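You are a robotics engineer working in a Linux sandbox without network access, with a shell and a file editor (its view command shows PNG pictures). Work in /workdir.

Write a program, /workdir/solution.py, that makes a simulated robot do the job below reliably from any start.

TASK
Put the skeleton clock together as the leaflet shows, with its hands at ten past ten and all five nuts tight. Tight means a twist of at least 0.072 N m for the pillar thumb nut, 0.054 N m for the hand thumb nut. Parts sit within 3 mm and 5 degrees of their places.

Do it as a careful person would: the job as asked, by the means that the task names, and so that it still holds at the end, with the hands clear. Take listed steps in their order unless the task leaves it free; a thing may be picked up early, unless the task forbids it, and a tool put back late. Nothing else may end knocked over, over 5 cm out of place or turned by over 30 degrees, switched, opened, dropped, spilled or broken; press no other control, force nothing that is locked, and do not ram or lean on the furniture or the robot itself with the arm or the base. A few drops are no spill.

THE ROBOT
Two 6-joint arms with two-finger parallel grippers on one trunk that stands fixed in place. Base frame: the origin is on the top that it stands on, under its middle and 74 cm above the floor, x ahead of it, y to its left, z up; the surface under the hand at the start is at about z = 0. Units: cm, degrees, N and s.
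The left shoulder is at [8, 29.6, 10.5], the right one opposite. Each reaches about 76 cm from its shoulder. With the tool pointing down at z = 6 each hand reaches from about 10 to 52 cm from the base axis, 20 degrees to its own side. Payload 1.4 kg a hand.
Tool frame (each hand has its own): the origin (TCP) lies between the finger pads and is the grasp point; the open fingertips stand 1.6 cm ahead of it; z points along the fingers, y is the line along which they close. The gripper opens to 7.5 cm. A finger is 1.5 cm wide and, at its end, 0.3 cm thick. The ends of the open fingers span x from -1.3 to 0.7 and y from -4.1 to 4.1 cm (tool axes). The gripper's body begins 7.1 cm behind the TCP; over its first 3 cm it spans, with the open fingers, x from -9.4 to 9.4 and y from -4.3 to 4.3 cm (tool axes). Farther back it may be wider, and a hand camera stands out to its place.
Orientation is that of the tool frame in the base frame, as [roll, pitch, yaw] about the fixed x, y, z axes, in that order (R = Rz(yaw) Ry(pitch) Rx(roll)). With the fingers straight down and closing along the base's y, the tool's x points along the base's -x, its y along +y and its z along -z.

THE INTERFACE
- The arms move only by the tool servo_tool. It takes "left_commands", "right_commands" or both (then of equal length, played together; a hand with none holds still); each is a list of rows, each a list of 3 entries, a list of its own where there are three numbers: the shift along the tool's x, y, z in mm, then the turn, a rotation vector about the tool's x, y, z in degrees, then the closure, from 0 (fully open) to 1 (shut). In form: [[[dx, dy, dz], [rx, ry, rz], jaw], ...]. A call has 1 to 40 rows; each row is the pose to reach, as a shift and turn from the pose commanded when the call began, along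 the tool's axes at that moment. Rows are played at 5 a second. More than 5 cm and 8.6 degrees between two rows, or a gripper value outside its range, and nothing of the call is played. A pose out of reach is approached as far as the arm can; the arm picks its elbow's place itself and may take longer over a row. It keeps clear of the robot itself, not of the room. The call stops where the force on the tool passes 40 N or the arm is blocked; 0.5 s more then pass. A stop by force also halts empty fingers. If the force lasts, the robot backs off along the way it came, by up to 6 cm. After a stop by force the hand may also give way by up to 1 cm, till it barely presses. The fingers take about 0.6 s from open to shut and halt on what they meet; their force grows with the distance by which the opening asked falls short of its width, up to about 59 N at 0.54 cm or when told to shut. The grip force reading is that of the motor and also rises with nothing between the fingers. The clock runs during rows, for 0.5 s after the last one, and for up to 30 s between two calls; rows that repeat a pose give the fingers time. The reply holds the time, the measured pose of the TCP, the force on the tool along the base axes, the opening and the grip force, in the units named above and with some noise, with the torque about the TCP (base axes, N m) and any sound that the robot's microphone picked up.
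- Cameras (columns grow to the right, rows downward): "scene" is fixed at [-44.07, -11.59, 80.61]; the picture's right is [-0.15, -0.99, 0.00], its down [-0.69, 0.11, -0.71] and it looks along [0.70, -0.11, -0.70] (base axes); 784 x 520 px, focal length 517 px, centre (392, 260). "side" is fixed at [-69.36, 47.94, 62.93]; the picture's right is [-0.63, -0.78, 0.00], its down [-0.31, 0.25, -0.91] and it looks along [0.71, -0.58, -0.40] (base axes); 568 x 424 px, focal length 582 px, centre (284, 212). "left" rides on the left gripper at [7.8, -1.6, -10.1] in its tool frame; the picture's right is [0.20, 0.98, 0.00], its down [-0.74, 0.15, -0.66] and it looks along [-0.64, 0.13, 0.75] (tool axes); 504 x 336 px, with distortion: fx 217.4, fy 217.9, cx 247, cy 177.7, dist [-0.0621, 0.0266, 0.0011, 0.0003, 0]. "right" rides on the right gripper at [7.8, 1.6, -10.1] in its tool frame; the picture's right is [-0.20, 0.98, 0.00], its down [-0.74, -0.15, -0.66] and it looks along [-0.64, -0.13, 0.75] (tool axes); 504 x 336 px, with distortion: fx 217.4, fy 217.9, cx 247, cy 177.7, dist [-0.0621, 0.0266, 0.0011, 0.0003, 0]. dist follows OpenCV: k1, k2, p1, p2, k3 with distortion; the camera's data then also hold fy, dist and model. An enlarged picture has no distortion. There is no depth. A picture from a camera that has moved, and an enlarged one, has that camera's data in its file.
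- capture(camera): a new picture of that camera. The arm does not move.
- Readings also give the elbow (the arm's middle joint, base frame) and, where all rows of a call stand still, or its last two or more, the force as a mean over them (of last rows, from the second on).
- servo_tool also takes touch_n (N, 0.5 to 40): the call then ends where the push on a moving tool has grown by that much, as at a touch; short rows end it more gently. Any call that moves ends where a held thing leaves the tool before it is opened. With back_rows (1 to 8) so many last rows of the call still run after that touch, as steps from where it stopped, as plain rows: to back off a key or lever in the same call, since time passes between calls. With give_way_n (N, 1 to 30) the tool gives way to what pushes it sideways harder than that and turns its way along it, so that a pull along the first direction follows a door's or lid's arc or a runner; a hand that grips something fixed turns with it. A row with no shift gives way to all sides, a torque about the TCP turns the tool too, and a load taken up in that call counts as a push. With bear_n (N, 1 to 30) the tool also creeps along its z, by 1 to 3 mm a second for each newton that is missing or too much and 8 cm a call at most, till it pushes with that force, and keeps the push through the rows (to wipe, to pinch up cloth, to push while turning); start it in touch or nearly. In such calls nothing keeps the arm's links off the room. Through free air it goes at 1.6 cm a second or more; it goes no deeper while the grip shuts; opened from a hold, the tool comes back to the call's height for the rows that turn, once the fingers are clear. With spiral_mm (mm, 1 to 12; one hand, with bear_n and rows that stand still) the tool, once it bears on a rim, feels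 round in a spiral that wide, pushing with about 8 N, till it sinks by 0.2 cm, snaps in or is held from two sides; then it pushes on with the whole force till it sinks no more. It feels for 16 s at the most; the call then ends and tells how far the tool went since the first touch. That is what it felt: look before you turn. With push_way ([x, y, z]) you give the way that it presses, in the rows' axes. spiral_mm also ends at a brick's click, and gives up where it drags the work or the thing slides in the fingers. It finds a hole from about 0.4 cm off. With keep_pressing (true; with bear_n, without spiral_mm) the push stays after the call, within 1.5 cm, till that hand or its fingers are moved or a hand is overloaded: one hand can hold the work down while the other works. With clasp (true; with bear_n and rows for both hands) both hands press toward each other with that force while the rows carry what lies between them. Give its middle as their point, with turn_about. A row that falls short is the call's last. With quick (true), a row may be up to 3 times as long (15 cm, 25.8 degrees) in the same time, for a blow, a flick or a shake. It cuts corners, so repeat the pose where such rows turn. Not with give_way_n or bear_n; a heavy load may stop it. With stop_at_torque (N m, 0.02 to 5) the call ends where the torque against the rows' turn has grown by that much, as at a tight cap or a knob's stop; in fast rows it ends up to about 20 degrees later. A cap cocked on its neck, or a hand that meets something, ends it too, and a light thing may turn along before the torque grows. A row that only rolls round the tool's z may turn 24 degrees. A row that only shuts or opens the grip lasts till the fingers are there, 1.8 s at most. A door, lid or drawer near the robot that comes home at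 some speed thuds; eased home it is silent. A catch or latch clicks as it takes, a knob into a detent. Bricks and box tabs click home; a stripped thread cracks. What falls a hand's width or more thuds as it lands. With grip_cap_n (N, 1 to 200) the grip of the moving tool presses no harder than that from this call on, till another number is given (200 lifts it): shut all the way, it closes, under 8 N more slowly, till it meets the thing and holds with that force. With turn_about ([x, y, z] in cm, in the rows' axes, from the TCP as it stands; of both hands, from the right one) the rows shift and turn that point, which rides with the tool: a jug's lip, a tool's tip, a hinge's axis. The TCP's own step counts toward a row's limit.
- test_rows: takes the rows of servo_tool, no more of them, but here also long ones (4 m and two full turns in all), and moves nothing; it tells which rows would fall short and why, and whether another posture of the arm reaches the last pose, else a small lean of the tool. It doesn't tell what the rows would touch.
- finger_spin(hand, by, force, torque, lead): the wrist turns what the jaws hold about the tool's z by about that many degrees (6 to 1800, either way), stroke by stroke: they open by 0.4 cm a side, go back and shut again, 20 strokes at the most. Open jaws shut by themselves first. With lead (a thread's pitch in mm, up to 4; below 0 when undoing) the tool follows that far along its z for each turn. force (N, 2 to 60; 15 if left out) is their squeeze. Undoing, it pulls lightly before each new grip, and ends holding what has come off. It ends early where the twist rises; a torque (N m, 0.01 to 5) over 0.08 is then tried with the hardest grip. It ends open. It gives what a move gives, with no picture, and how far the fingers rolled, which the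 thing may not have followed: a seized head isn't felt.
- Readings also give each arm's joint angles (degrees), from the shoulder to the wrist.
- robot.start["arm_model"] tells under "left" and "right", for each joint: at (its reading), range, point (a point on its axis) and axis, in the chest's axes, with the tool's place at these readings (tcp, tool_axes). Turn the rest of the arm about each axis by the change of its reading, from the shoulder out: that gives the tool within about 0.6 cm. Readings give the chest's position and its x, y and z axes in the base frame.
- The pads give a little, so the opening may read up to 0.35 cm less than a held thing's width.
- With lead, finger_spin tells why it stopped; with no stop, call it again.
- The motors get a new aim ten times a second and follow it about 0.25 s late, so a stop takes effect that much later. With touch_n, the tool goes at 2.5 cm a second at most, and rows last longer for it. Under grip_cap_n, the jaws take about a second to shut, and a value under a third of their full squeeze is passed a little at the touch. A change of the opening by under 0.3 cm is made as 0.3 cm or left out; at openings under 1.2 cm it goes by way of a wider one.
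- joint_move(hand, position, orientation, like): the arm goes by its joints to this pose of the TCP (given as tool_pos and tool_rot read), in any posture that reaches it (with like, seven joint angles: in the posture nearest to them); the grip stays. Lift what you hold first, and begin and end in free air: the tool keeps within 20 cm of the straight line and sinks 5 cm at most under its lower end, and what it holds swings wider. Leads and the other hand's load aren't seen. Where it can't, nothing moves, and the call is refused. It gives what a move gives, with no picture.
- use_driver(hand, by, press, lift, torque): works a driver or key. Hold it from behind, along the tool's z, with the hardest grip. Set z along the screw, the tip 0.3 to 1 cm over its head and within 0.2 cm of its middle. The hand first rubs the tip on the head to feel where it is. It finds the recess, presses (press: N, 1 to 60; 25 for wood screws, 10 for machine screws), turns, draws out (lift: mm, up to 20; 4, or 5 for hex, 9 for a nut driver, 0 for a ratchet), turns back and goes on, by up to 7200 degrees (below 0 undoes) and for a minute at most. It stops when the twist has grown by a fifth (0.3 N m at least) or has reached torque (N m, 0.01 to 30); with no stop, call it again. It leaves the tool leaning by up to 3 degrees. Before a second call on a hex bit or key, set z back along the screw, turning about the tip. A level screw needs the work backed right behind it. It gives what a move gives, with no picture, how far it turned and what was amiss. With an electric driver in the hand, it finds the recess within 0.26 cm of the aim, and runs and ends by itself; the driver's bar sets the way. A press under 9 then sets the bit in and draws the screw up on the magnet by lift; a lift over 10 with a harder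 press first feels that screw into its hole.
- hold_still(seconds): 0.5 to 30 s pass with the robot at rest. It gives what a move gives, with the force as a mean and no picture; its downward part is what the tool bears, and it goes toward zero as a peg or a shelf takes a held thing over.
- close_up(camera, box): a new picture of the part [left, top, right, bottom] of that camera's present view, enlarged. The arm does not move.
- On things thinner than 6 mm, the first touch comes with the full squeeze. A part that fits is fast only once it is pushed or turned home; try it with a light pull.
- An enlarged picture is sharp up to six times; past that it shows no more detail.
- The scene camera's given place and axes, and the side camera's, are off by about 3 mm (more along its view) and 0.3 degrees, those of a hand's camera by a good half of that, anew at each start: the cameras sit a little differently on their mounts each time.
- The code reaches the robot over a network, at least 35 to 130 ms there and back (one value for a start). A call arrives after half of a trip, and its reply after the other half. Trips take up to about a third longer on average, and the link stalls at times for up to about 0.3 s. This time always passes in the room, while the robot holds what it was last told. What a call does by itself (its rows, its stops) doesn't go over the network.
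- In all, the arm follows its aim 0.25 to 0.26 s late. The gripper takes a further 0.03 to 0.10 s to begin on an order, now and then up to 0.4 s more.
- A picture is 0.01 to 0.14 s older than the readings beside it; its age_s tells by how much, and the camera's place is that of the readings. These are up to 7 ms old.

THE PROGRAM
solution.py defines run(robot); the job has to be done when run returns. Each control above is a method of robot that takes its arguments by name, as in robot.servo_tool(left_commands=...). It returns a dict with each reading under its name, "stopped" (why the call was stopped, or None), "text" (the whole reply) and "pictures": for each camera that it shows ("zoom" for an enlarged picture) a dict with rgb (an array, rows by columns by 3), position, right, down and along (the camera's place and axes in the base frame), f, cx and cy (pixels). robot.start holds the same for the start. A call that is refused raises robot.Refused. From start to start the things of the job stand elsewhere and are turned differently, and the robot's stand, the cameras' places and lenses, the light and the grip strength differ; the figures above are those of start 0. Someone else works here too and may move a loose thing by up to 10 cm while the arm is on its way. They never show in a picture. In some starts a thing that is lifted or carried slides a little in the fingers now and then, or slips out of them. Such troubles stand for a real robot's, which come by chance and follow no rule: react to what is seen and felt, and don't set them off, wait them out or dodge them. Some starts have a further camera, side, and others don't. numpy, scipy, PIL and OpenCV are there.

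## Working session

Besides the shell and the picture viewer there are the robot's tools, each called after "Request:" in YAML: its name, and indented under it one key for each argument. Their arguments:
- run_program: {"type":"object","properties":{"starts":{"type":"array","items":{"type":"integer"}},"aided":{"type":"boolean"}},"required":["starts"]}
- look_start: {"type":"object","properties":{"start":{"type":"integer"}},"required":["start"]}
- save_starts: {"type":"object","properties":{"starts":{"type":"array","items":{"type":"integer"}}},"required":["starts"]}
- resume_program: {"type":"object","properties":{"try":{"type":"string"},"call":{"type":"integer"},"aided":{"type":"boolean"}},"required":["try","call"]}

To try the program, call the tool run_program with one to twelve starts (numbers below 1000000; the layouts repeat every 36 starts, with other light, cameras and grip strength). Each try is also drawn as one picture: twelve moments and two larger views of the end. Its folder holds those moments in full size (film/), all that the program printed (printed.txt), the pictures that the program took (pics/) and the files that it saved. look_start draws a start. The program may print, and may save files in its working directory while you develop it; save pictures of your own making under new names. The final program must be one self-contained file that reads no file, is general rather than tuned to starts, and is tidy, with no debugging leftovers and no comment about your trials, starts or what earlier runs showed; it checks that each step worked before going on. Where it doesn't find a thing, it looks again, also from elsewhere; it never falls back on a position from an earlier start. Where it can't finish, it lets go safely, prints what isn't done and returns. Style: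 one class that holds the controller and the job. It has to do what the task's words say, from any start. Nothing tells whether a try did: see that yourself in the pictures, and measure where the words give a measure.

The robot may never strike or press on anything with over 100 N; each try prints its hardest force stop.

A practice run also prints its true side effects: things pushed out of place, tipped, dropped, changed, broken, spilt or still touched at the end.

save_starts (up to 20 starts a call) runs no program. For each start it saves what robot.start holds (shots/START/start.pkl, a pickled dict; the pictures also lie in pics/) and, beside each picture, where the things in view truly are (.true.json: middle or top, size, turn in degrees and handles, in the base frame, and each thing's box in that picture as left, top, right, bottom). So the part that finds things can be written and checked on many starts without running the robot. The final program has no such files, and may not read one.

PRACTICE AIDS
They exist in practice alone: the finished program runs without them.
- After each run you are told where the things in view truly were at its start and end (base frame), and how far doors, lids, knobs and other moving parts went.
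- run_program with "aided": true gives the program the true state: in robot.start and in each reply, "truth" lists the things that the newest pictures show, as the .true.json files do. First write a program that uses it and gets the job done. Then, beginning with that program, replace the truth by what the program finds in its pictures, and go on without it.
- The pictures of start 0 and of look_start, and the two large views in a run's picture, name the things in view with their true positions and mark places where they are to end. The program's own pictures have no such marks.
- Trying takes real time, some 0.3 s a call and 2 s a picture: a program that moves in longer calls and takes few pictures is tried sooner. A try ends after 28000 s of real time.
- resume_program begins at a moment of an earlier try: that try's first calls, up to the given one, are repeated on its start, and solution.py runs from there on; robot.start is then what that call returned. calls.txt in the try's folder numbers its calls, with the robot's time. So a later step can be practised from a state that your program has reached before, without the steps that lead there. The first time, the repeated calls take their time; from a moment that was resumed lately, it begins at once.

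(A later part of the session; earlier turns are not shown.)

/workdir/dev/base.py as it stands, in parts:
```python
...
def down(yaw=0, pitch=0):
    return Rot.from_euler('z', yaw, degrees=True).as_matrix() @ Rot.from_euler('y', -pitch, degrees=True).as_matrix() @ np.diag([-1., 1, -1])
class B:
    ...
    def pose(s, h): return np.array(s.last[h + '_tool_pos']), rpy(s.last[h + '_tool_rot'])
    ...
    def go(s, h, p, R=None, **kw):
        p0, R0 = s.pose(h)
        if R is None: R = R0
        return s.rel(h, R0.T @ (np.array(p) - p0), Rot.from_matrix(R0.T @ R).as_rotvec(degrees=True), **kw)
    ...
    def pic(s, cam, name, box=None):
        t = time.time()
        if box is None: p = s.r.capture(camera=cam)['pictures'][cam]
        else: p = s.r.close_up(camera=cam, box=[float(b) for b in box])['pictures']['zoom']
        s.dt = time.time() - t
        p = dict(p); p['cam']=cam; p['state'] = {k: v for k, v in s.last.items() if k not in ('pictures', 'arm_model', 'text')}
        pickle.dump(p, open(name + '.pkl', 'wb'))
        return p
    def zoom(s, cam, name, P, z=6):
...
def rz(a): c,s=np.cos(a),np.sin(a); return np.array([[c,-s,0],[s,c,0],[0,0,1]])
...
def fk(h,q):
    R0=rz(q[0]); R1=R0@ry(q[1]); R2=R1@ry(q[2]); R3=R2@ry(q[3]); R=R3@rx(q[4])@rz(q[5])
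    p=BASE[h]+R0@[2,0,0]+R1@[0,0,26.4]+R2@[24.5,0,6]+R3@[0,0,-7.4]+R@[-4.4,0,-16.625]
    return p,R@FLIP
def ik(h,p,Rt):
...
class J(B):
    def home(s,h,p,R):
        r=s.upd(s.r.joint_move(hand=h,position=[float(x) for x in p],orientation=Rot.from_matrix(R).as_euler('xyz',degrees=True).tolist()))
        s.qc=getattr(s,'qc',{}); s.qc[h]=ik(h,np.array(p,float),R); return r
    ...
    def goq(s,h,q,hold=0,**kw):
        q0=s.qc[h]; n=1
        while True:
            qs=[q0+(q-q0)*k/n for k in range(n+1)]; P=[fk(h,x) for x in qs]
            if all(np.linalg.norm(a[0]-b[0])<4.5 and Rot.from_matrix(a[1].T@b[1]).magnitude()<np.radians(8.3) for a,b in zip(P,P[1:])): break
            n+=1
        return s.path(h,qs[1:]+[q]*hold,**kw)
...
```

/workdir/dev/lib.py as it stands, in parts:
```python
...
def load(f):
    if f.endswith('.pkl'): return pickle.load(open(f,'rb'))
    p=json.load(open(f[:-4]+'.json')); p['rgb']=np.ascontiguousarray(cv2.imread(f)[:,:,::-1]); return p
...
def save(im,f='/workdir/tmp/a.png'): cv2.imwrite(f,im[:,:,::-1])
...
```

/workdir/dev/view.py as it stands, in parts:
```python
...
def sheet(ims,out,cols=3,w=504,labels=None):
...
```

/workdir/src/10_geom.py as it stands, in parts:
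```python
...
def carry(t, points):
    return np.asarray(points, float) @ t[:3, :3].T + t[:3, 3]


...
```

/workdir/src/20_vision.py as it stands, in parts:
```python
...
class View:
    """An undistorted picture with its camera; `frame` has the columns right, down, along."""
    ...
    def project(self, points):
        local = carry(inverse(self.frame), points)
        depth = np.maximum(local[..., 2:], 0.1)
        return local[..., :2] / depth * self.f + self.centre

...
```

```bash
cd /workdir; df -h . | tail -1; python3 - <<'E'
import pickle,numpy as np
A=pickle.load(open('tmp/allth.pkl','rb'))
P=np.array([t['centre'][:2] for th in A.values() for t in th]); print(P.min(0),P.max(0))
D=[np.linalg.norm(np.array(t['centre'][:2])-th[0]['centre'][:2]) for th in A.values() for t in th if th[0]['name']=='clock backboard']; print(np.percentile(D,[50,90,99,100]))
E
cat > dev/e3.py <<'E'
def tiles(b, cam, tag, C):
    c = b.r.start['pictures'][cam]; H, W = c['rgb'].shape[:2]
    A = np.array([c['right'], c['down'], c['along']])
    g = np.array([(x, y, 1.) for x in np.arange(-14, 82, 2.) for y in np.arange(-70, 84, 2.)])
    g = g[(np.linalg.norm(g[:, :2] - C, axis=1) < 62) & (np.minimum(np.hypot(g[:,0]-6, g[:,1]-30), np.hypot(g[:,0]-6, g[:,1]+30)) < 72)]
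    q = (g - c['position']) @ A.T; px = q[:, :2] / q[:, 2:] * c['f'] + [c['cx'], c['cy']]
    ok = (px > 0).all(1) & (px < [W, H]).all(1); px = px[ok]
    s = np.median(c['f'] / q[ok, 2]); z = np.clip(18 / s, 1.5, 6); w, h = W / z, H / z; m = 5.5 * s
    n = 0
    v0, v1 = px[:, 1].min(), px[:, 1].max(); nv = int(np.ceil((v1 - v0 - m) / (h - m)))
    for top in np.clip(np.linspace(v0, v1 - h, nv), 0, H - h):
        row = px[(px[:, 1] >= top) & (px[:, 1] <= top + h), 0]; u0, u1 = row.min(), row.max(); nu = max(1,int(np.ceil((u1 - u0 - m) / (w - m))))
        for left in np.clip(np.linspace(u0, u1 - w, nu), 0, W - w):
            b.r.close_up(camera=cam, box=[float(left), float(top), float(left + w), float(top + h)]); b.meta.append((cam, tag, b.q('left'), b.q('right'))); n += 1
    print(cam, tag, n, 'zoom', round(z, 1), end='; ')
def run(robot):
    b = J(robot); b.meta = []; t0=time.time()
    C = np.array([t['centre'][:2] for t in robot.start['truth'] if t['name'] == 'clock backboard'][0])
    for h in ('left', 'right'):
        p, R = b.pose(h); az = np.degrees(b.q(h)[0])
        b.go(h, p * [1, 1, 0] + [0, 0, 18] - 2*np.array([np.cos(np.radians(az)), np.sin(np.radians(az)), 0]), down(az, 22), step=3)
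        b.home(h, *b.pose(h))
    park = lambda a: np.radians([a, -22, 5, -15, 0, 0])
    for h in ('left', 'right'): b.goq(h, park(np.degrees(b.q(h)[0])))
    for tag, a in (('A', 55), ('B', -15)):
        b.goq('left', park(a)); s1=b.last['text'][:0]; b.goq('right', park(-a))
        print(np.degrees(b.qc['left'] - b.q('left')).round(1), np.degrees(b.qc['right'] - b.q('right')).round(1), b.last['left_tool_pos'], b.last['stopped'])
        for cam in ('scene', 'side') if tag == 'A' else ('scene',):
            if cam in robot.start['pictures']:
                robot.close_up(camera=cam, box=[0, 0, *robot.start['pictures'][cam]['rgb'].shape[1::-1]]); b.meta.append((cam, tag + 'wide', b.q('left'), b.q('right')))
                tiles(b, cam, tag, C)
        for h in ('left', 'right'):
            robot.close_up(camera=h, box=[0, 0, 504, 336]); b.meta.append((h, tag + 'wide', b.q('left'), b.q('right')))
    for h in ('left', 'right'):
        robot.close_up(camera=h, box=[160, 110, 340, 230]); b.meta.append((h, 'tips', b.q('left'), b.q('right')))
    pickle.dump(b.meta, open('meta.pkl', 'wb')); print('real', t0, time.time()-t0)
E
cat dev/base.py dev/e3.py > solution.py
```

```text
/dev/vda        252G  1.7G   80G   3% /
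[ -7.3 -78.7] [74.3 68.3]
[26.49950016 44.04080467 53.54270383 58.10550748]
```

Request:
run_program:
  starts: [0,1,2,3]
  aided: true

```text
start 0: the program ran to its end; ended at 20 s after 63 calls; force stops 1, the hardest at 40 N; side effects: none; picture: runs/007_start0/film.png
truly, at the start (base frame, cm): clock backboard middle [35.7, -25.7, 6.3], turned -41.0 degrees; mainspring barrel middle [25.8, -7.1, 2.4], turned -145.0 degrees; large clock wheel middle [-0.1, -15.2, 1.8], turned 16.0 degrees; copper clock wheel middle [-7.3, -8.5, 1.9], turned -47.0 degrees; escape wheel middle [24.2, -40.3, 2.2], turned -174.0 degrees; clock anchor middle [40.8, -12.2, 2.2], turned -20.0 degrees; clock front plate middle [46.1, -41.5, 1.2], turned -49.0 degrees; cannon pinion middle [18.2, 0.6, 2.4], turned -7.0 degrees; minute wheel middle [22.4, 8.0, 0.7], turned 151.0 degrees; hour wheel middle [36.6, -3.7, 1.1], turned 110.0 degrees; clock dial middle [38.2, -58.6, 1.3], turned -166.0 degrees; hour hand middle [68.3, -47.9, 0.4], turned -175.0 degrees; minute hand middle [74.3, -27.3, 0.4], turned -1.0 degrees; pillar thumb nut middle [53.7, -35.0, 0.5], turned 143.0 degrees; pillar thumb nut middle [53.5, -27.2, 0.5], turned 26.0 degrees; pillar thumb nut middle [61.0, -41.2, 0.5], turned 29.0 degrees
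truly, at the end (base frame, cm): clock backboard middle [35.7, -25.7, 6.3], turned -41.0 degrees; mainspring barrel middle [25.8, -7.1, 2.4], turned -145.0 degrees; large clock wheel middle [-0.1, -15.2, 1.8], turned 16.0 degrees; copper clock wheel middle [-7.3, -8.5, 1.9], turned -47.0 degrees; escape wheel middle [24.2, -40.3, 2.2], turned -174.0 degrees; clock anchor middle [40.8, -12.2, 2.2], turned -20.0 degrees; clock front plate middle [46.1, -41.5, 1.2], turned -49.0 degrees; cannon pinion middle [18.2, 0.6, 2.4], turned -7.0 degrees; minute wheel middle [22.4, 8.0, 0.7], turned 151.0 degrees; hour wheel middle [36.6, -3.7, 1.1], turned 110.0 degrees; clock dial middle [38.2, -58.6, 1.3], turned -166.0 degrees; hour hand middle [68.3, -47.9, 0.4], turned -175.0 degrees; minute hand middle [74.3, -27.3, 0.4], turned -1.0 degrees; pillar thumb nut middle [53.7, -35.0, 0.5], turned 143.0 degrees; pillar thumb nut middle [53.5, -27.2, 0.5], turned 26.0 degrees; pillar thumb nut middle [61.0, -41.2, 0.5], turned 29.0 degrees
[ 9.2  3.4 -0.1 -9.   4.6 -0.1] [-0.4  0.5  0.4  0.9 -0.4 -0.8] [19.67, 42.16, 25.01] None
scene A 15 zoom 3.8; side A 14 zoom 4.2; [19.   0.3  6.  -5.   3.3 -9.7] [-1.6  0.8 -0.   0.6  1.1 -0.9] [22.98, 16.47, 27.76] None
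scene B 15 zoom 3.8; real 1798361917.9990191 56.3200888633728

start 1: the program ran to its end; ended at 20 s after 60 calls; force stops 1, the hardest at 46 N; side effects: none; picture: runs/007_start1/film.png
truly, at the start (base frame, cm): clock backboard middle [30.6, 20.7, 6.3], turned -88.0 degrees; mainspring barrel middle [12.5, 55.7, 1.4], turned 75.0 degrees; large clock wheel middle [39.0, 43.6, 2.8], turned -12.0 degrees; copper clock wheel middle [16.2, 28.7, 1.9], turned 94.0 degrees; escape wheel middle [41.9, 10.3, 2.2], turned -70.0 degrees; clock anchor middle [45.8, 59.9, 2.2], turned -48.0 degrees; clock front plate middle [15.6, 11.8, 1.2], turned -86.0 degrees; cannon pinion middle [46.4, 41.8, 1.4], turned 91.0 degrees; minute wheel middle [17.4, 22.9, 0.7], turned 72.0 degrees; hour wheel middle [50.9, 51.8, 1.1], turned 140.0 degrees; clock dial middle [13.2, -4.7, 1.3], turned 179.0 degrees; hour hand middle [50.8, -15.7, 0.4], turned -7.0 degrees; minute hand middle [23.2, -16.0, 0.4], turned -10.0 degrees; pillar thumb nut middle [44.9, 15.7, 0.5], turned 151.0 degrees; pillar thumb nut middle [26.7, -3.7, 0.5], turned 135.0 degrees; pillar thumb nut middle [44.4, 3.4, 0.5], turned 75.0 degrees
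truly, at the end (base frame, cm): clock backboard middle [30.6, 20.7, 6.3], turned -88.0 degrees; mainspring barrel middle [12.5, 55.7, 1.4], turned 75.0 degrees; large clock wheel middle [39.0, 43.6, 2.8], turned -12.0 degrees; copper clock wheel middle [16.2, 28.7, 1.9], turned 94.0 degrees; escape wheel middle [41.9, 10.3, 2.2], turned -70.0 degrees; clock anchor middle [45.8, 59.9, 2.2], turned -48.0 degrees; clock front plate middle [15.6, 11.8, 1.2], turned -86.0 degrees; cannon pinion middle [46.4, 41.8, 1.4], turned 91.0 degrees; minute wheel middle [17.4, 22.9, 0.7], turned 72.0 degrees; hour wheel middle [50.9, 51.8, 1.1], turned 140.0 degrees; clock dial middle [13.2, -4.7, 1.3], turned 179.0 degrees; hour hand middle [50.8, -15.7, 0.4], turned -7.0 degrees; minute hand middle [23.2, -16.0, 0.4], turned -10.0 degrees; pillar thumb nut middle [44.9, 15.7, 0.5], turned 151.0 degrees; pillar thumb nut middle [26.7, -3.7, 0.5], turned 135.0 degrees; pillar thumb nut middle [44.4, 3.4, 0.5], turned 75.0 degrees
[ 0.3  0.4  0.6  0.3 -0.1 -0.4] [-25.3   1.8   0.4  -0.5 -21.2  -9.9] [19.26, 48.7, 25.69] stopped in row 7 (right hand): the force on the tool passed its limit at 46 N (the readings are from after the stop); the commanded pose is now the measured one
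scene A 14 zoom 3.3; side A 13 zoom 3.5; [ 0.5  0.1  0.5  0.4 -0.8  0.1] [-23.8   8.6   0.5  -0.3  -7.1  -3.4] [28.24, 24.07, 25.58] stopped in row 9 (right hand): the arm was blocked (forearm on something outside); the commanded pose is now the measured one
scene B 14 zoom 3.3; real 1798361918.1762834 54.52555251121521

start 2: the program ran to its end; ended at 19 s after 52 calls; force stops 0; side effects: none; picture: runs/007_start2/film.png
truly, at the start (base frame, cm): clock backboard middle [19.9, -8.7, 6.3], turned 7.0 degrees; mainspring barrel middle [35.2, 37.3, 1.4], turned 82.0 degrees; large clock wheel middle [51.9, 16.5, 1.8], turned -122.0 degrees; copper clock wheel middle [11.7, 8.9, 1.9], turned -146.0 degrees; escape wheel middle [36.4, -8.3, 2.2], turned -117.0 degrees; clock anchor middle [33.5, 16.5, 3.2], turned -65.0 degrees; clock front plate middle [30.7, -27.3, 1.2], turned 89.0 degrees; cannon pinion middle [43.6, 28.1, 2.4], turned -71.0 degrees; minute wheel middle [47.1, -0.3, 0.7], turned -36.0 degrees; hour wheel middle [40.6, -0.5, 1.1], turned 0.0 degrees; clock dial middle [19.5, -47.1, 1.3], turned -16.0 degrees; hour hand middle [43.2, -45.2, 0.4], turned 12.0 degrees; minute hand middle [37.1, -54.8, 0.4], turned 141.0 degrees; pillar thumb nut middle [35.9, -1.4, 0.5], turned 166.0 degrees; pillar thumb nut middle [43.0, -10.6, 0.5], turned 103.0 degrees; pillar thumb nut middle [43.2, -28.0, 0.5], turned 23.0 degrees
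truly, at the end (base frame, cm): clock backboard middle [19.9, -8.7, 6.3], turned 7.0 degrees; mainspring barrel middle [35.2, 37.3, 1.4], turned 82.0 degrees; large clock wheel middle [51.9, 16.5, 1.8], turned -122.0 degrees; copper clock wheel middle [11.7, 8.9, 1.9], turned -146.0 degrees; escape wheel middle [36.4, -8.3, 2.2], turned -117.0 degrees; clock anchor middle [33.5, 16.5, 3.2], turned -65.0 degrees; clock front plate middle [30.7, -27.3, 1.2], turned 89.0 degrees; cannon pinion middle [43.6, 28.1, 2.4], turned -71.0 degrees; minute wheel middle [47.1, -0.3, 0.7], turned -36.0 degrees; hour wheel middle [40.6, -0.5, 1.1], turned 0.0 degrees; clock dial middle [19.5, -47.1, 1.3], turned -16.0 degrees; hour hand middle [43.2, -45.2, 0.4], turned 12.0 degrees; minute hand middle [37.1, -54.8, 0.4], turned 141.0 degrees; pillar thumb nut middle [35.9, -1.4, 0.5], turned 166.0 degrees; pillar thumb nut middle [43.0, -10.6, 0.5], turned 103.0 degrees; pillar thumb nut middle [43.2, -28.0, 0.5], turned 23.0 degrees
[-0.4  0.3  0.4  0.5 -0.2  0.2] [-0.2  0.6  0.   0.8  0.   0.2] [18.98, 48.93, 25.59] None
scene A 10 zoom 2.9; side A 13 zoom 4.3; [-0.8 -0.2  0.3  0.3  0.6 -0.2] [ 0.2  0.1 -0.   0.2 -0.3  0.4] [28.26, 24.17, 25.31] None
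scene B 10 zoom 2.9; real 1798361918.1288364 47.29106640815735

start 3: the program ran to its end; ended at 25 s after 63 calls; force stops 0; side effects: none; picture: runs/007_start3/film.png
truly, at the start (base frame, cm): clock backboard middle [25.5, -8.1, 6.3], turned 5.0 degrees; mainspring barrel middle [43.1, 29.3, 2.2], turned 163.0 degrees; large clock wheel middle [26.6, 10.1, 2.8], turned -64.0 degrees; copper clock wheel middle [46.8, 19.3, 1.9], turned -85.0 degrees; escape wheel middle [7.8, 15.3, 2.2], turned -150.0 degrees; clock anchor middle [18.0, 33.2, 2.2], turned -9.0 degrees; clock front plate middle [29.4, -30.1, 1.2], turned -76.0 degrees; cannon pinion middle [38.2, -11.2, 1.4], turned 73.0 degrees; minute wheel middle [13.9, 21.3, 0.7], turned 140.0 degrees; hour wheel middle [13.3, 7.6, 1.1], turned -15.0 degrees; clock dial middle [18.9, -48.0, 1.3], turned -40.0 degrees; hour hand middle [50.3, -47.2, 0.4], turned -31.0 degrees; minute hand middle [39.3, -53.8, 0.4], turned -10.0 degrees; pillar thumb nut middle [48.9, -17.1, 0.5], turned 130.0 degrees; pillar thumb nut middle [47.5, -10.4, 0.5], turned -172.0 degrees; pillar thumb nut middle [45.0, -21.2, 0.5], turned -151.0 degrees
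truly, at the end (base frame, cm): clock backboard middle [25.5, -8.1, 6.3], turned 5.0 degrees; mainspring barrel middle [43.1, 29.3, 2.2], turned 163.0 degrees; large clock wheel middle [26.6, 10.1, 2.8], turned -64.0 degrees; copper clock wheel middle [46.8, 19.3, 1.9], turned -85.0 degrees; escape wheel middle [7.8, 15.3, 2.2], turned -150.0 degrees; clock anchor middle [18.0, 33.2, 2.2], turned -9.0 degrees; clock front plate middle [29.4, -30.1, 1.2], turned -76.0 degrees; cannon pinion middle [38.2, -11.2, 1.4], turned 73.0 degrees; minute wheel middle [13.9, 21.3, 0.7], turned 140.0 degrees; hour wheel middle [13.3, 7.6, 1.1], turned -15.0 degrees; clock dial middle [18.9, -48.0, 1.3], turned -40.0 degrees; hour hand middle [50.3, -47.2, 0.4], turned -31.0 degrees; minute hand middle [39.3, -53.8, 0.4], turned -10.0 degrees; pillar thumb nut middle [48.9, -17.1, 0.5], turned 130.0 degrees; pillar thumb nut middle [47.5, -10.4, 0.5], turned -172.0 degrees; pillar thumb nut middle [45.0, -21.2, 0.5], turned -151.0 degrees
[ 0.4  0.2  0.2  0.7 -0.2  0.6] [-0.5 -0.2  0.5  0.8  0.4 -0.3] [19.25, 48.82, 25.48] None
scene A 13 zoom 3.8; side A 18 zoom 3.7; [-0.2 -0.7  0.2  0.4 -0.2 -0.6] [-0.   0.1  0.   0.5 -0.3  0.7] [28.41, 24.07, 25.09] None
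scene B 13 zoom 3.8; real 1798361918.0177927 60.82423281669617
```

```bash
cd /workdir; ls runs; du -sh runs/*
```

```text
003_start1
004_start4
005_start4
006_start4
007_start0
007_start1
007_start2
007_start3
1.5M	runs/003_start1
18M	runs/004_start4
13M	runs/005_start4
80M	runs/006_start4
26M	runs/007_start0
29M	runs/007_start1
23M	runs/007_start2
28M	runs/007_start3
```

```bash
cd /workdir; python3 - <<'E'
exec(open('/workdir/dev/lib.py').read())
ims=[];L=[]
for s in (0,1):
    meta=pickle.load(open(f'runs/007_start{s}/meta.pkl','rb')); fs=sorted(glob.glob(f'runs/007_start{s}/pics/*zoom.png'))
    for m,f in zip(meta,fs):
        if m[1] in('Awide','Bwide') and m[0] in('scene','side'): ims.append(load(f)['rgb']); L.append(f'{s} {m[0]} {m[1]}')
sheet(ims,'tmp/a.png',3,640,L)
E
cat runs/007_start0/calls.txt | head -12
```

```text
1 1.6 s servo_tool
2 2.4 s joint_move
3 5.2 s servo_tool
4 5.9 s joint_move
5 6.9 s servo_tool
6 8.1 s servo_tool
7 10.6 s servo_tool
8 11.6 s servo_tool
9 11.6 s close_up
10 11.7 s close_up
11 11.8 s close_up
12 11.9 s close_up
```

View /workdir/tmp/a.png

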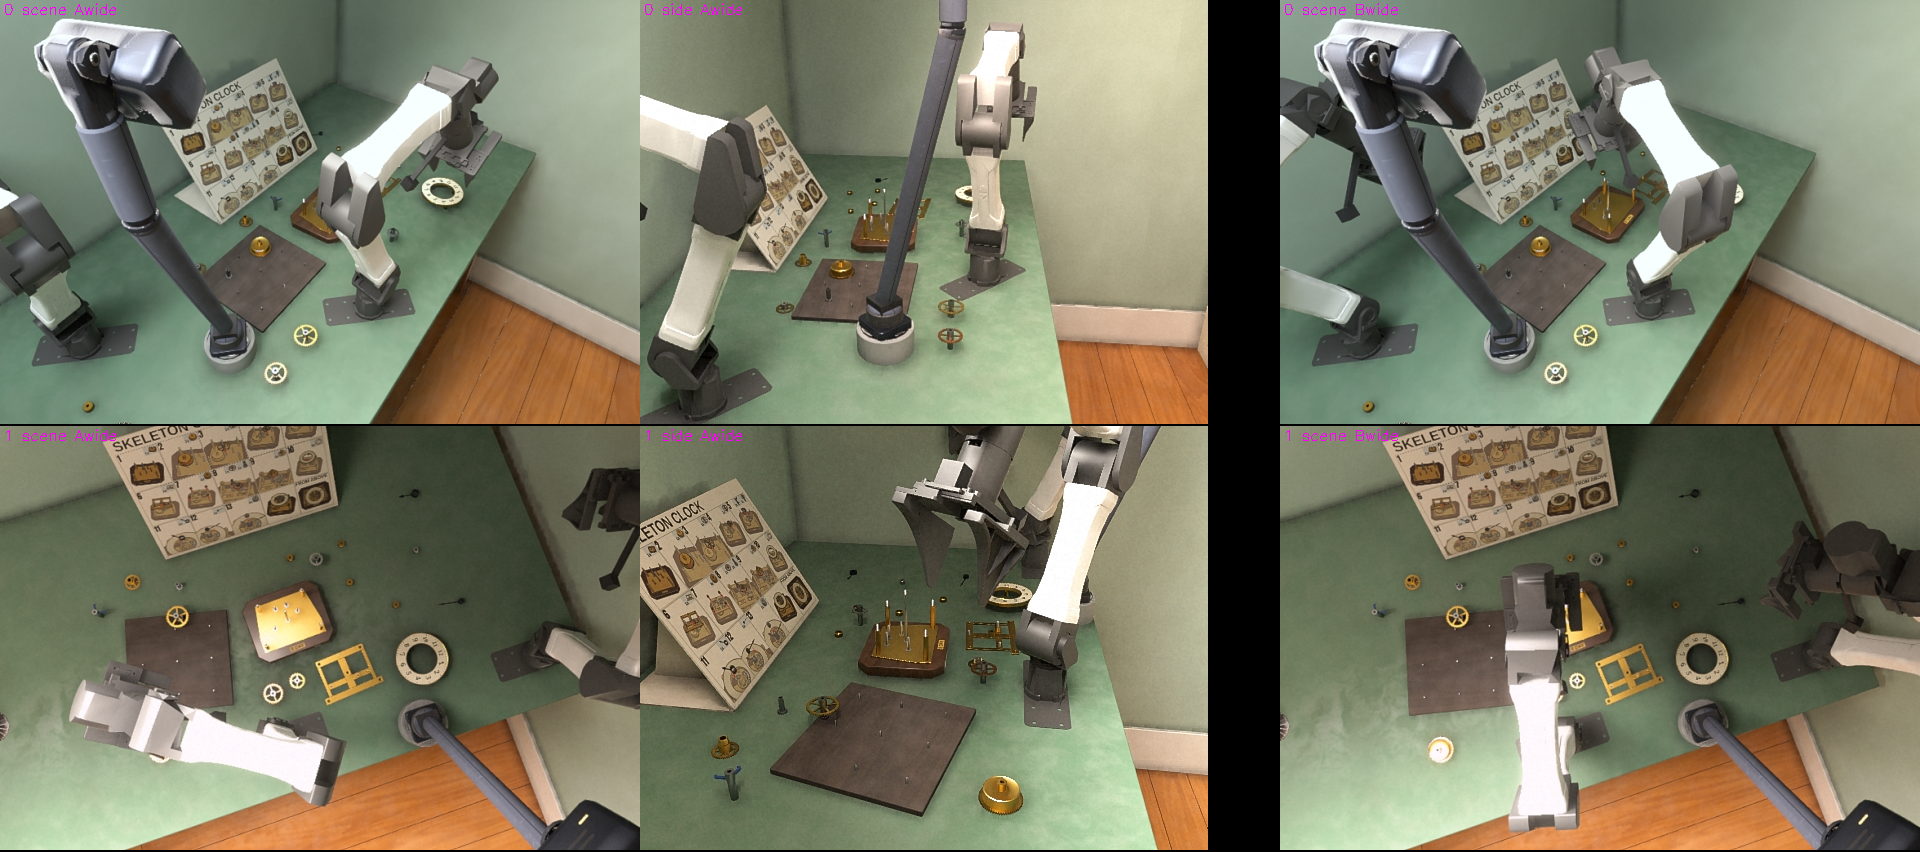

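```bash
cd /workdir; cat > dev/e4.py <<'E'
def run(robot):
    b = J(robot); h='left'
    b.home(h,[33,30,18],down(0,20))
    cam=np.array(robot.start['pictures']['scene']['position'])
    for name,mode,jaw in (('y',0,.7),('x',1,.7),('xo',1,0.)):
        p=np.array([31,24,15.]) if mode==0 else np.array([30,22,19.])
        ray=p+[0,0,6]-cam; ray/=np.linalg.norm(ray)
        if mode==0:
            y=-ray; z=np.array([0.2,0.1,-1.]); z-=y*(z@y); z/=np.linalg.norm(z); x=np.cross(y,z)
        else:
            x=-ray; z=np.array([0,0,-1.]); z-=x*(z@x); z/=np.linalg.norm(z); y=np.cross(z,x)
        R=np.array([x,y,z]).T; q=ik(h,p,R); print(np.degrees(q).round(0))
        b.goq(h,q,hold=3,jaw=jaw); print(np.degrees(q-b.q(h)).round(1),b.last['stopped'],b.last['left_width'])
        b.zoom('scene',name+'_all',p-R[:,2]*12,z=1.7); b.zoom('scene',name+'_tip',p-R[:,2]*3.5,z=4.5); b.zoom('side',name+'_side',p-R[:,2]*6,z=3)
        b.pic(h,name+'_hand',[160,110,340,230])
    for jaw in (.4,.6,.8,.86,1):
        b.goq(h,q,hold=4,jaw=jaw); print(jaw,b.last['left_width'],b.last['left_finger_force']); b.pic(h,f'jaw{jaw}',[190,125,310,205])
    b.zoom('scene','shut_tip',p-R[:,2]*3.5,z=4.5)
    # self-collision boundary
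    b.goq(h,np.radians([0,-5,10,-15,0,0]),jaw=.6)
    for z in (1,4,12):
      for pit,roll in ((0,0),(-15,0),(-30,0),(0,60),(0,90),(0,-90),(-15,90),(0,115)):
        out=[]
        for r in (8,10,12,14,16,18,21):
            R=down(0,pit)@rz(np.radians(roll)); p=np.array([6+r,30,z]); q=ik(h,p,R)
            p0,R0=fk(h,b.qc[h]); t=robot.test_rows(left_commands=[[(R0.T@(p-p0)*10).tolist(),Rot.from_matrix(R0.T@R).as_rotvec(degrees=True).tolist(),.6]])['text']
            if 'short' not in t: out.append(r); break
            last=t
        print(z,pit,roll,out,last[40:130])
E
cat dev/base.py dev/e4.py > solution.py
```

```text
(no output)
```

Request:
run_program:
  starts: [29]
  aided: true

```text
start 29: the program crashed; ended at 19 s after 29 calls; force stops 0; side effects: none; picture: runs/008_start29/film.png
truly, at the start (base frame, cm): clock backboard middle [23.6, 0.8, 6.3], turned -87.0 degrees; mainspring barrel middle [28.9, 42.1, 1.4], turned 93.0 degrees; large clock wheel middle [44.9, 16.7, 2.8], turned -33.0 degrees; copper clock wheel middle [40.5, -7.2, 1.9], turned 45.0 degrees; escape wheel middle [36.0, 38.7, 2.2], turned -107.0 degrees; clock anchor middle [43.6, 6.8, 2.2], turned 34.0 degrees; clock front plate middle [23.4, -20.2, 1.2], turned -47.0 degrees; cannon pinion middle [25.4, 29.0, 1.4], turned -176.0 degrees; minute wheel middle [24.0, 14.1, 0.7], turned -111.0 degrees; hour wheel middle [33.0, 28.5, 2.1], turned -143.0 degrees; clock dial middle [27.1, -38.0, 1.3], turned -27.0 degrees; hour hand middle [53.4, -33.6, 0.4], turned -149.0 degrees; minute hand middle [52.8, -48.0, 0.4], turned -148.0 degrees; pillar thumb nut middle [47.5, -12.1, 0.5], turned 33.0 degrees; pillar thumb nut middle [36.3, 0.6, 0.5],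 turned -166.0 degrees; pillar thumb nut middle [44.3, -19.0, 0.5], turned -35.0 degrees
truly, at the end (base frame, cm): clock backboard middle [23.6, 0.8, 6.3], turned -87.0 degrees; mainspring barrel middle [28.9, 42.1, 1.4], turned 93.0 degrees; large clock wheel middle [44.9, 16.7, 2.8], turned -33.0 degrees; copper clock wheel middle [40.5, -7.2, 1.9], turned 45.0 degrees; escape wheel middle [36.0, 38.7, 2.2], turned -107.0 degrees; clock anchor middle [43.6, 6.8, 2.2], turned 34.0 degrees; clock front plate middle [23.4, -20.2, 1.2], turned -47.0 degrees; cannon pinion middle [25.4, 29.0, 1.4], turned -176.0 degrees; minute wheel middle [24.0, 14.1, 0.7], turned -111.0 degrees; hour wheel middle [33.0, 28.5, 2.1], turned -143.0 degrees; clock dial middle [27.1, -38.0, 1.3], turned -27.0 degrees; hour hand middle [53.4, -33.6, 0.4], turned -149.0 degrees; minute hand middle [52.8, -48.0, 0.4], turned -148.0 degrees; pillar thumb nut middle [47.5, -12.1, 0.5], turned 33.0 degrees; pillar thumb nut middle [44.3, -19.0, 0.5], turned -35.0 degrees; pillar thumb nut middle [43.1, -15.2, 0.5], turned -6.0 degrees
[-21.   8.   2.  -4.  23.  47.]
[-0.1  0.8 -1.1  0.7  0.6  0.7] None 2.28
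[-30.  16. -13.  11.   9. -33.]
[ -7.5   7.8 -14.2  14.  -11.9 -67.8] None 2.28
[-30.  16. -13.  11.   9. -33.]
[ -7.5   7.4 -13.8  13.6 -11.9 -67.5] None 7.49
0.4 4.48 0.1
0.6 3.0 0.1
0.8 1.48 0.3
0.86 1.1 0.0
1 0.0 42.3
Traceback (most recent call last):
  File "solution.py", line 125, in run
    print(z,pit,roll,out,last[40:130])
                         ^^^^
UnboundLocalError: cannot access local variable 'last' where it is not associated with a value
```

```bash
cd /workdir; head -12 runs/008*/printed.txt; python3 - <<'E'
exec(open('/workdir/dev/lib.py').read())
def grid(name,ax,rng,k):
    p=load(f'runs/008_start29/{name}.pkl'); v=View(p); s=p['state']; T=pose(s['left_tool_pos'],Rotation.from_euler('xyz',s['left_tool_rot'],degrees=True).as_matrix())
    a=np.arange(rng[0],rng[1],1/k); z=np.arange(rng[2],rng[3],1/k); A,Z=np.meshgrid(a,z); P=np.zeros(A.shape+(3,)); P[...,ax]=A; P[...,2]=Z
    px=v.project(carry(T,P)).astype(np.float32); im=cv2.remap(v.rgb,px,None,cv2.INTER_CUBIC); im=(255*(im/255.)**.6).astype(np.uint8)
    st=2 if k<40 else 1
    for x in range(rng[0],rng[1],st): u=int((x-rng[0])*k); im[::3,u]=(255,0,0); cv2.putText(im,str(x),(u+2,12),0,.4,(0,0,255),1)
    for x in range(rng[2],rng[3],st): u=int((x-rng[2])*k); im[u,::3]=(255,0,0); cv2.putText(im,str(x),(2,u+12),0,.4,(0,0,255),1)
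    return im
a=np.hstack([grid('y_all',0,(-16,14,-30,4),24),grid('x_all',1,(-14,14,-30,4),24)])
b=np.hstack([grid('y_tip',0,(-9,3,-9,3),58),grid('x_tip',1,(-6,6,-9,3),58)])
save(np.vstack([a,b]))
E
```

```text
[-21.   8.   2.  -4.  23.  47.]
[-0.1  0.8 -1.1  0.7  0.6  0.7] None 2.28
[-30.  16. -13.  11.   9. -33.]
[ -7.5   7.8 -14.2  14.  -11.9 -67.8] None 2.28
[-30.  16. -13.  11.   9. -33.]
[ -7.5   7.4 -13.8  13.6 -11.9 -67.5] None 7.49
0.4 4.48 0.1
0.6 3.0 0.1
0.8 1.48 0.3
0.86 1.1 0.0
1 0.0 42.3
Traceback (most recent call last):
```

View /workdir/tmp/a.png

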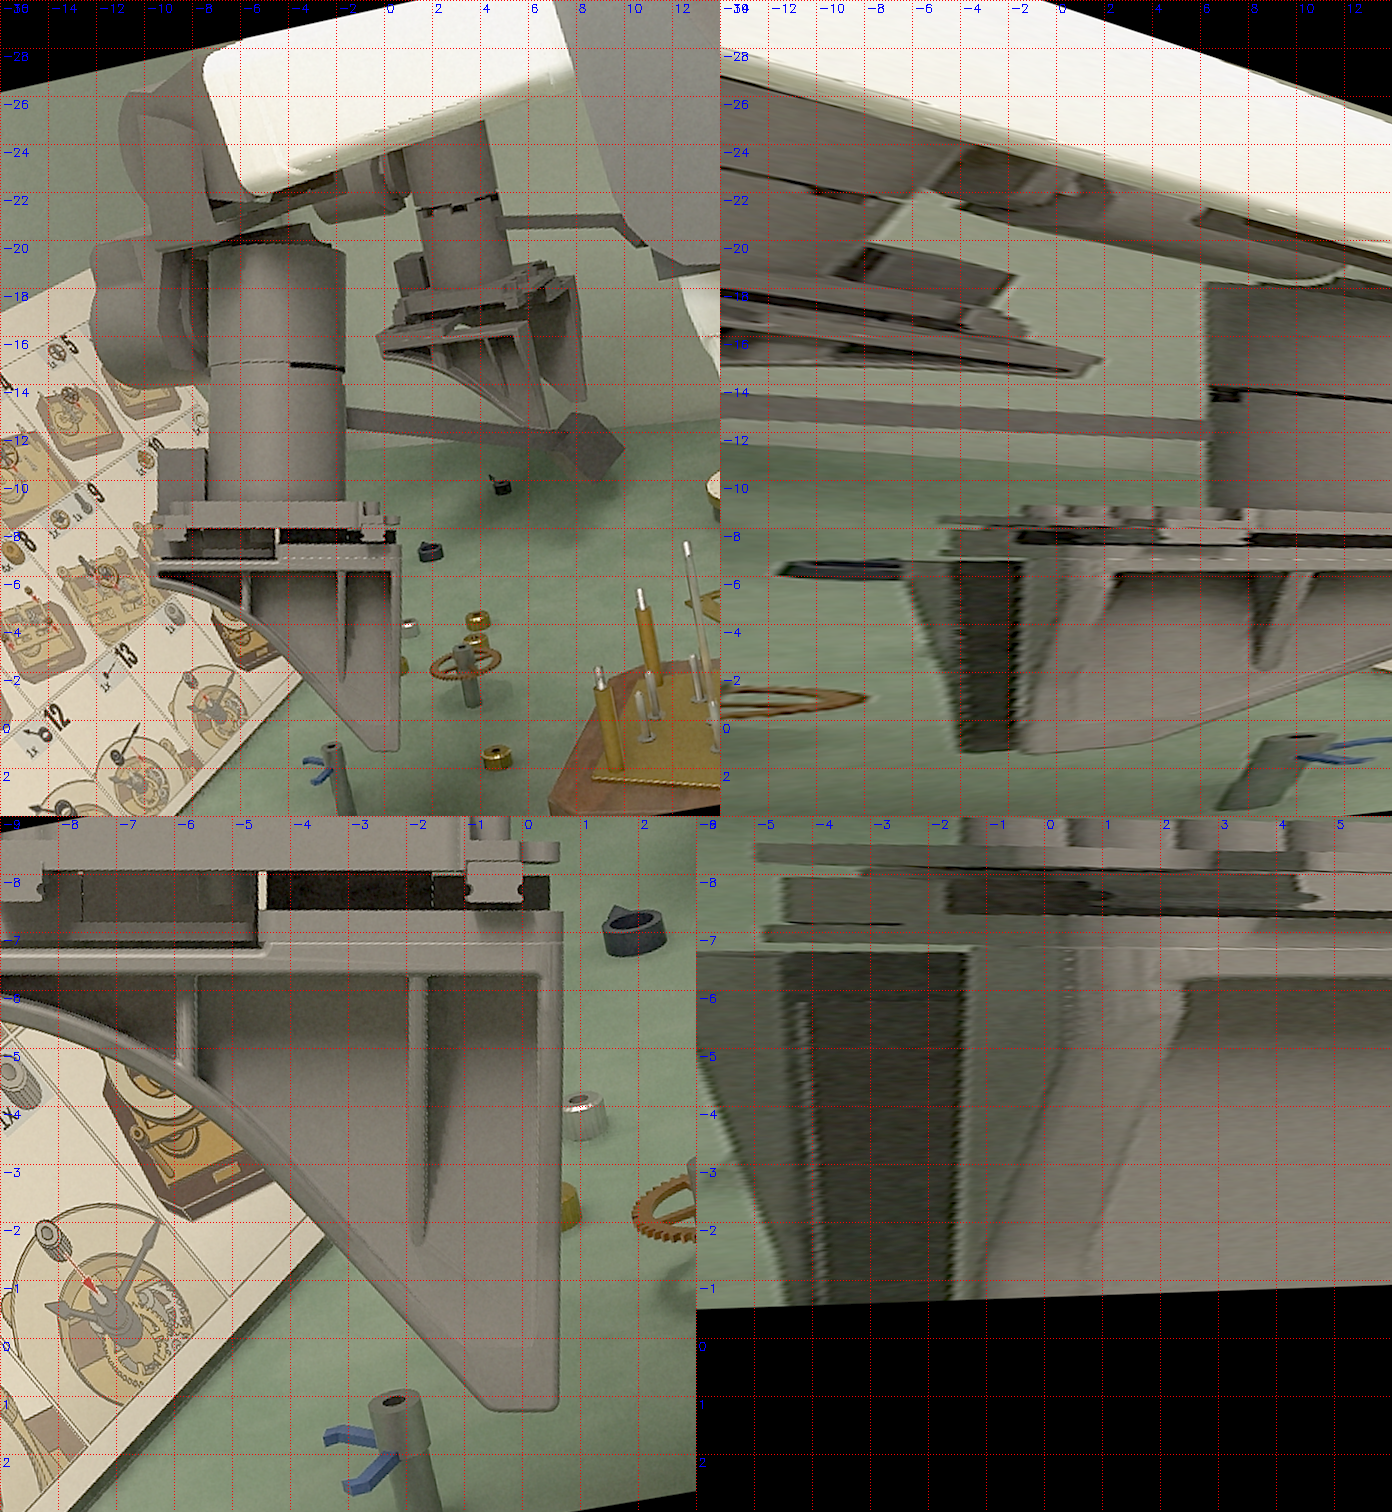

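```bash
cd /workdir; cat > dev/e4.py <<'E'
def run(robot):
    b = J(robot); h='left'
    b.home(h,[33,30,18],down(0,20))
    cam=np.array(robot.start['pictures']['scene']['position'])
    for name,mode,jaw in (('x',1,.7),('xo',1,0.)):
        p=np.array([33,24,13.])
        ray=p+[0,0,6]-cam; ray/=np.linalg.norm(ray)
        x=-ray; z=np.array([0,0,-1.]); z-=x*(z@x); z/=np.linalg.norm(z); y=np.cross(z,x)
        R=down(-61,0); q=ik(h,p,R); print(np.degrees(q).round(0))
        b.goq(h,q,hold=3,jaw=jaw); print(np.degrees(q-b.q(h)).round(1),b.last['stopped'],b.last['left_width'])
        b.zoom('scene',name+'_all',p-R[:,2]*10,z=1.9); b.zoom('scene',name+'_tip',p-R[:,2]*3.5,z=4.0)
    b.goq(h,np.radians([0,-5,10,-15,0,0]),jaw=.6)
    for z in (1,4,12):
      for pit,roll in ((0,0),(20,0),(-15,0),(0,60),(0,90),(0,-90),(-15,90),(0,115)):
        out=[]; last=''
        for r in (8,10,12,14,16,18,21,24):
            R=down(0,pit)@rz(np.radians(roll)); p=np.array([6+r,30,z]); q=ik(h,p,R)
            p0,R0=fk(h,b.qc[h]); t=robot.test_rows(left_commands=[[(R0.T@(p-p0)*10).tolist(),Rot.from_matrix(R0.T@R).as_rotvec(degrees=True).tolist(),.6]])['text']
            if 'short' not in t: out.append(r); break
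            last=t
        print(z,pit,roll,out,np.degrees(q).round(0),last[40:130])
    print(t)
E
cat dev/base.py dev/e4.py > solution.py
```

```text
(no output)
```

Request:
run_program:
  starts: [29]
  aided: true

```text
start 29: the program ran to its end; ended at 15 s after 87 calls; force stops 0; side effects: none; picture: runs/009_start29/film.png
truly, at the start (base frame, cm): clock backboard middle [23.6, 0.8, 6.3], turned -87.0 degrees; mainspring barrel middle [28.9, 42.1, 1.4], turned 93.0 degrees; large clock wheel middle [44.9, 16.7, 2.8], turned -33.0 degrees; copper clock wheel middle [40.5, -7.2, 1.9], turned 45.0 degrees; escape wheel middle [36.0, 38.7, 2.2], turned -107.0 degrees; clock anchor middle [43.6, 6.8, 2.2], turned 34.0 degrees; clock front plate middle [23.4, -20.2, 1.2], turned -47.0 degrees; cannon pinion middle [25.4, 29.0, 1.4], turned -176.0 degrees; minute wheel middle [24.0, 14.1, 0.7], turned -111.0 degrees; hour wheel middle [33.0, 28.5, 2.1], turned -143.0 degrees; clock dial middle [27.1, -38.0, 1.3], turned -27.0 degrees; hour hand middle [53.4, -33.6, 0.4], turned -149.0 degrees; minute hand middle [52.8, -48.0, 0.4], turned -148.0 degrees; pillar thumb nut middle [47.5, -12.1, 0.5], turned 33.0 degrees; pillar thumb nut middle [36.3, 0.6, 0.5], turned -166.0 degrees; pillar thumb nut middle [44.3, -19.0, 0.5], turned -35.0 degrees
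truly, at the end (base frame, cm): clock backboard middle [23.6, 0.8, 6.3], turned -87.0 degrees; mainspring barrel middle [28.9, 42.1, 1.4], turned 93.0 degrees; large clock wheel middle [44.9, 16.7, 2.8], turned -33.0 degrees; copper clock wheel middle [40.5, -7.2, 1.9], turned 45.0 degrees; escape wheel middle [36.0, 38.7, 2.2], turned -107.0 degrees; clock anchor middle [43.6, 6.8, 2.2], turned 34.0 degrees; clock front plate middle [23.4, -20.2, 1.2], turned -47.0 degrees; cannon pinion middle [25.4, 29.0, 1.4], turned -176.0 degrees; minute wheel middle [24.0, 14.1, 0.7], turned -111.0 degrees; hour wheel middle [33.0, 28.5, 2.1], turned -143.0 degrees; clock dial middle [27.1, -38.0, 1.3], turned -27.0 degrees; hour hand middle [53.4, -33.6, 0.4], turned -149.0 degrees; minute hand middle [52.8, -48.0, 0.4], turned -148.0 degrees; pillar thumb nut middle [47.5, -12.1, 0.5], turned 33.0 degrees; pillar thumb nut middle [36.3, 0.6, 0.5], turned -166.0 degrees; pillar thumb nut middle [44.3, -19.0, 0.5], turned -35.0 degrees
meet the robot's body; short by 0.6 cm and 3.0 degrees; no clear posture r
1 0 -90 [12] [ 20. -29.  63. -33.  -0.  70.] : the arm would meet the robot's body; short by 1.8 cm and 8.0 degrees; no clear posture r
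1 -15 90 [10] [-17. -17.  58. -27.  -4. -73.] : the arm would meet the robot's body; short by 1.4 cm and 6.0 degrees; no clear posture r
1 0 115 [12] [-21. -36.  65. -30.  -0. -94.] : the arm would meet the robot's body; short by 2.0 cm and 11.0 degrees; no clear posture 
4 0 0 [16] [  0. -12.  45. -33.  -0.   0.] : the arm would meet the robot's body; short by 2.0 cm and 1.0 degrees; no clear posture r
4 20 0 [21] [  0. -21.  51. -50.  -0.   0.] : the arm would meet the robot's body; short by 2.2 cm and 2.0 degrees; no clear posture r
4 -15 0 [14] [  0.  -1.  40. -24.  -0.   0.] : the arm would meet the robot's body; short by 0.5 cm and 1.0 degrees; no clear posture r
4 0 60 [12] [-15. -26.  54. -28.  -0. -45.] : the arm would meet the robot's body; short by 0.7 cm and 2.0 degrees; no clear posture r
4 0 90 [12] [-20. -32.  57. -25.  -0. -70.] : the arm would meet the robot's body; short by 1.1 cm and 5.0 degrees; no clear posture r
4 0 -90 [12] [ 20. -32.  57. -25.  -0.  70.] : the arm would meet the robot's body; short by 1.3 cm and 6.0 degrees; no clear posture r
4 -15 90 [10] [-17. -20.  53. -18.  -4. -73.] : the arm would meet the robot's body; short by 1.6 cm and 7.0 degrees; no clear posture r
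4 0 115 [12] [-21. -38.  59. -22.  -0. -94.] : the arm would meet the robot's body; short by 1.8 cm and 11.0 degrees; no clear posture 
12 0 0 [8] [  0. -34.  39.  -6.  -0.   0.] 
12 20 0 [12] [  0. -44.  43. -18.  -0.   0.] : the arm would meet the robot's body; short by 1.2 cm and 1.0 degrees; no clear posture r
12 -15 0 [8] [  0. -19.  36.  -2.  -0.   0.] 
12 0 60 [10] [-17. -33.  39.  -6.  -0. -43.] : the arm would meet the robot's body; short by 0.8 cm and 3.0 degrees; no clear posture r
12 0 90 [10] [-24. -37.  41.  -4.  -0. -66.] : joint 4 at its end (1 is at the shoulder); short by 0.8 cm and 4.0 degrees; no clear pos
12 0 -90 [10] [ 24. -37.  41.  -4.  -0.  66.] : joint 4 at its end (1 is at the shoulder); short by 0.8 cm and 4.0 degrees; no clear pos
12 -15 90 [16] [-12. -10.  27.  -2.  -3. -78.] : joint 4 at its end (1 is at the shoulder); short by 0.7 cm and 6.0 degrees; no clear pos
12 0 115 [12] [-21. -37.  41.  -4.  -0. -94.] : joint 4 at its end (1 is at the shoulder); short by 0.8 cm and 6.0 degrees; no clear pos
every row is in reach
```

```bash
cd /workdir; head -16 runs/009*/printed.txt; python3 - <<'E'
exec(open('/workdir/dev/lib.py').read())
def grid(name,ax,rng,k,off=0):
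    p=load(f'runs/009_start29/{name}.pkl'); v=View(p); s=p['state']; T=pose(s['left_tool_pos'],Rotation.from_euler('xyz',s['left_tool_rot'],degrees=True).as_matrix())
    a=np.arange(rng[0],rng[1],1/k); z=np.arange(rng[2],rng[3],1/k); A,Z=np.meshgrid(a,z); P=np.zeros(A.shape+(3,)); P[...,ax]=A; P[...,2]=Z; P[...,0]=off
    px=v.project(carry(T,P)).astype(np.float32); im=cv2.remap(v.rgb,px,None,cv2.INTER_CUBIC); im=(255*(im/255.)**.6).astype(np.uint8)
    st=2 if k<40 else 1
    for x in range(rng[0],rng[1],st): u=int((x-rng[0])*k); im[::3,u]=(255,0,0); cv2.putText(im,str(x),(u+2,12),0,.4,(0,0,255),1)
    for x in range(rng[2],rng[3],st): u=int((x-rng[2])*k); im[u,::3]=(255,0,0); cv2.putText(im,str(x),(2,u+12),0,.4,(0,0,255),1)
    return im
a=np.hstack([grid('xo_all',1,(-12,12,-20,4),29,.6),grid('x_tip',1,(-6,6,-9,3),58,.6)])
b=cv2.resize(np.hstack([load(f'runs/008_start29/{n}.pkl')['rgb'] for n in ('xo_hand','jaw0.6','jaw1')]),(a.shape[1],306)); b=(255*(b/255.)**.6).astype(np.uint8)
save(np.vstack([a,b]))
E
```

```text
[-19.   8.   5. -13.  -0. -42.]
[-0.2  0.7 -1.   0.5  0.5 -0.5] None 2.28
[-19.   8.   5. -13.  -0. -42.]
[-0.2  0.6 -0.8  0.4  0.5 -0.5] None 7.49
1 0 0 [18] [  0.  -4.  46. -42.  -0.   0.] : the arm would meet the robot's body; short by 1.1 cm and 1.0 degrees; no clear posture r
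1 20 0 [21] [  0. -18.  56. -59.  -0.   0.] : the arm would meet the robot's body; short by 3.8 cm and 2.0 degrees; no clear posture r
1 -15 0 [14] [  0.   3.  44. -32.  -0.   0.] : the arm would meet the robot's body; short by 2.7 cm and 4.0 degrees; no clear posture r
1 0 60 [10] [-17. -29.  63. -33.  -0. -43.] : the arm would meet the robot's body; short by 3.2 cm and 9.0 degrees; no clear posture r
1 0 90 [12] [-20. -29.  63. -33.  -0. -70.] : the arm would meet the robot's body; short by 0.6 cm and 3.0 degrees; no clear posture r
1 0 -90 [12] [ 20. -29.  63. -33.  -0.  70.] : the arm would meet the robot's body; short by 1.8 cm and 8.0 degrees; no clear posture r
1 -15 90 [10] [-17. -17.  58. -27.  -4. -73.] : the arm would meet the robot's body; short by 1.4 cm and 6.0 degrees; no clear posture r
1 0 115 [12] [-21. -36.  65. -30.  -0. -94.] : the arm would meet the robot's body; short by 2.0 cm and 11.0 degrees; no clear posture 
4 0 0 [16] [  0. -12.  45. -33.  -0.   0.] : the arm would meet the robot's body; short by 2.0 cm and 1.0 degrees; no clear posture r
4 20 0 [21] [  0. -21.  51. -50.  -0.   0.] : the arm would meet the robot's body; short by 2.2 cm and 2.0 degrees; no clear posture r
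4 -15 0 [14] [  0.  -1.  40. -24.  -0.   0.] : the arm would meet the robot's body; short by 0.5 cm and 1.0 degrees; no clear posture r
4 0 60 [12] [-15. -26.  54. -28.  -0. -45.] : the arm would meet the robot's body; short by 0.7 cm and 2.0 degrees; no clear posture r
```

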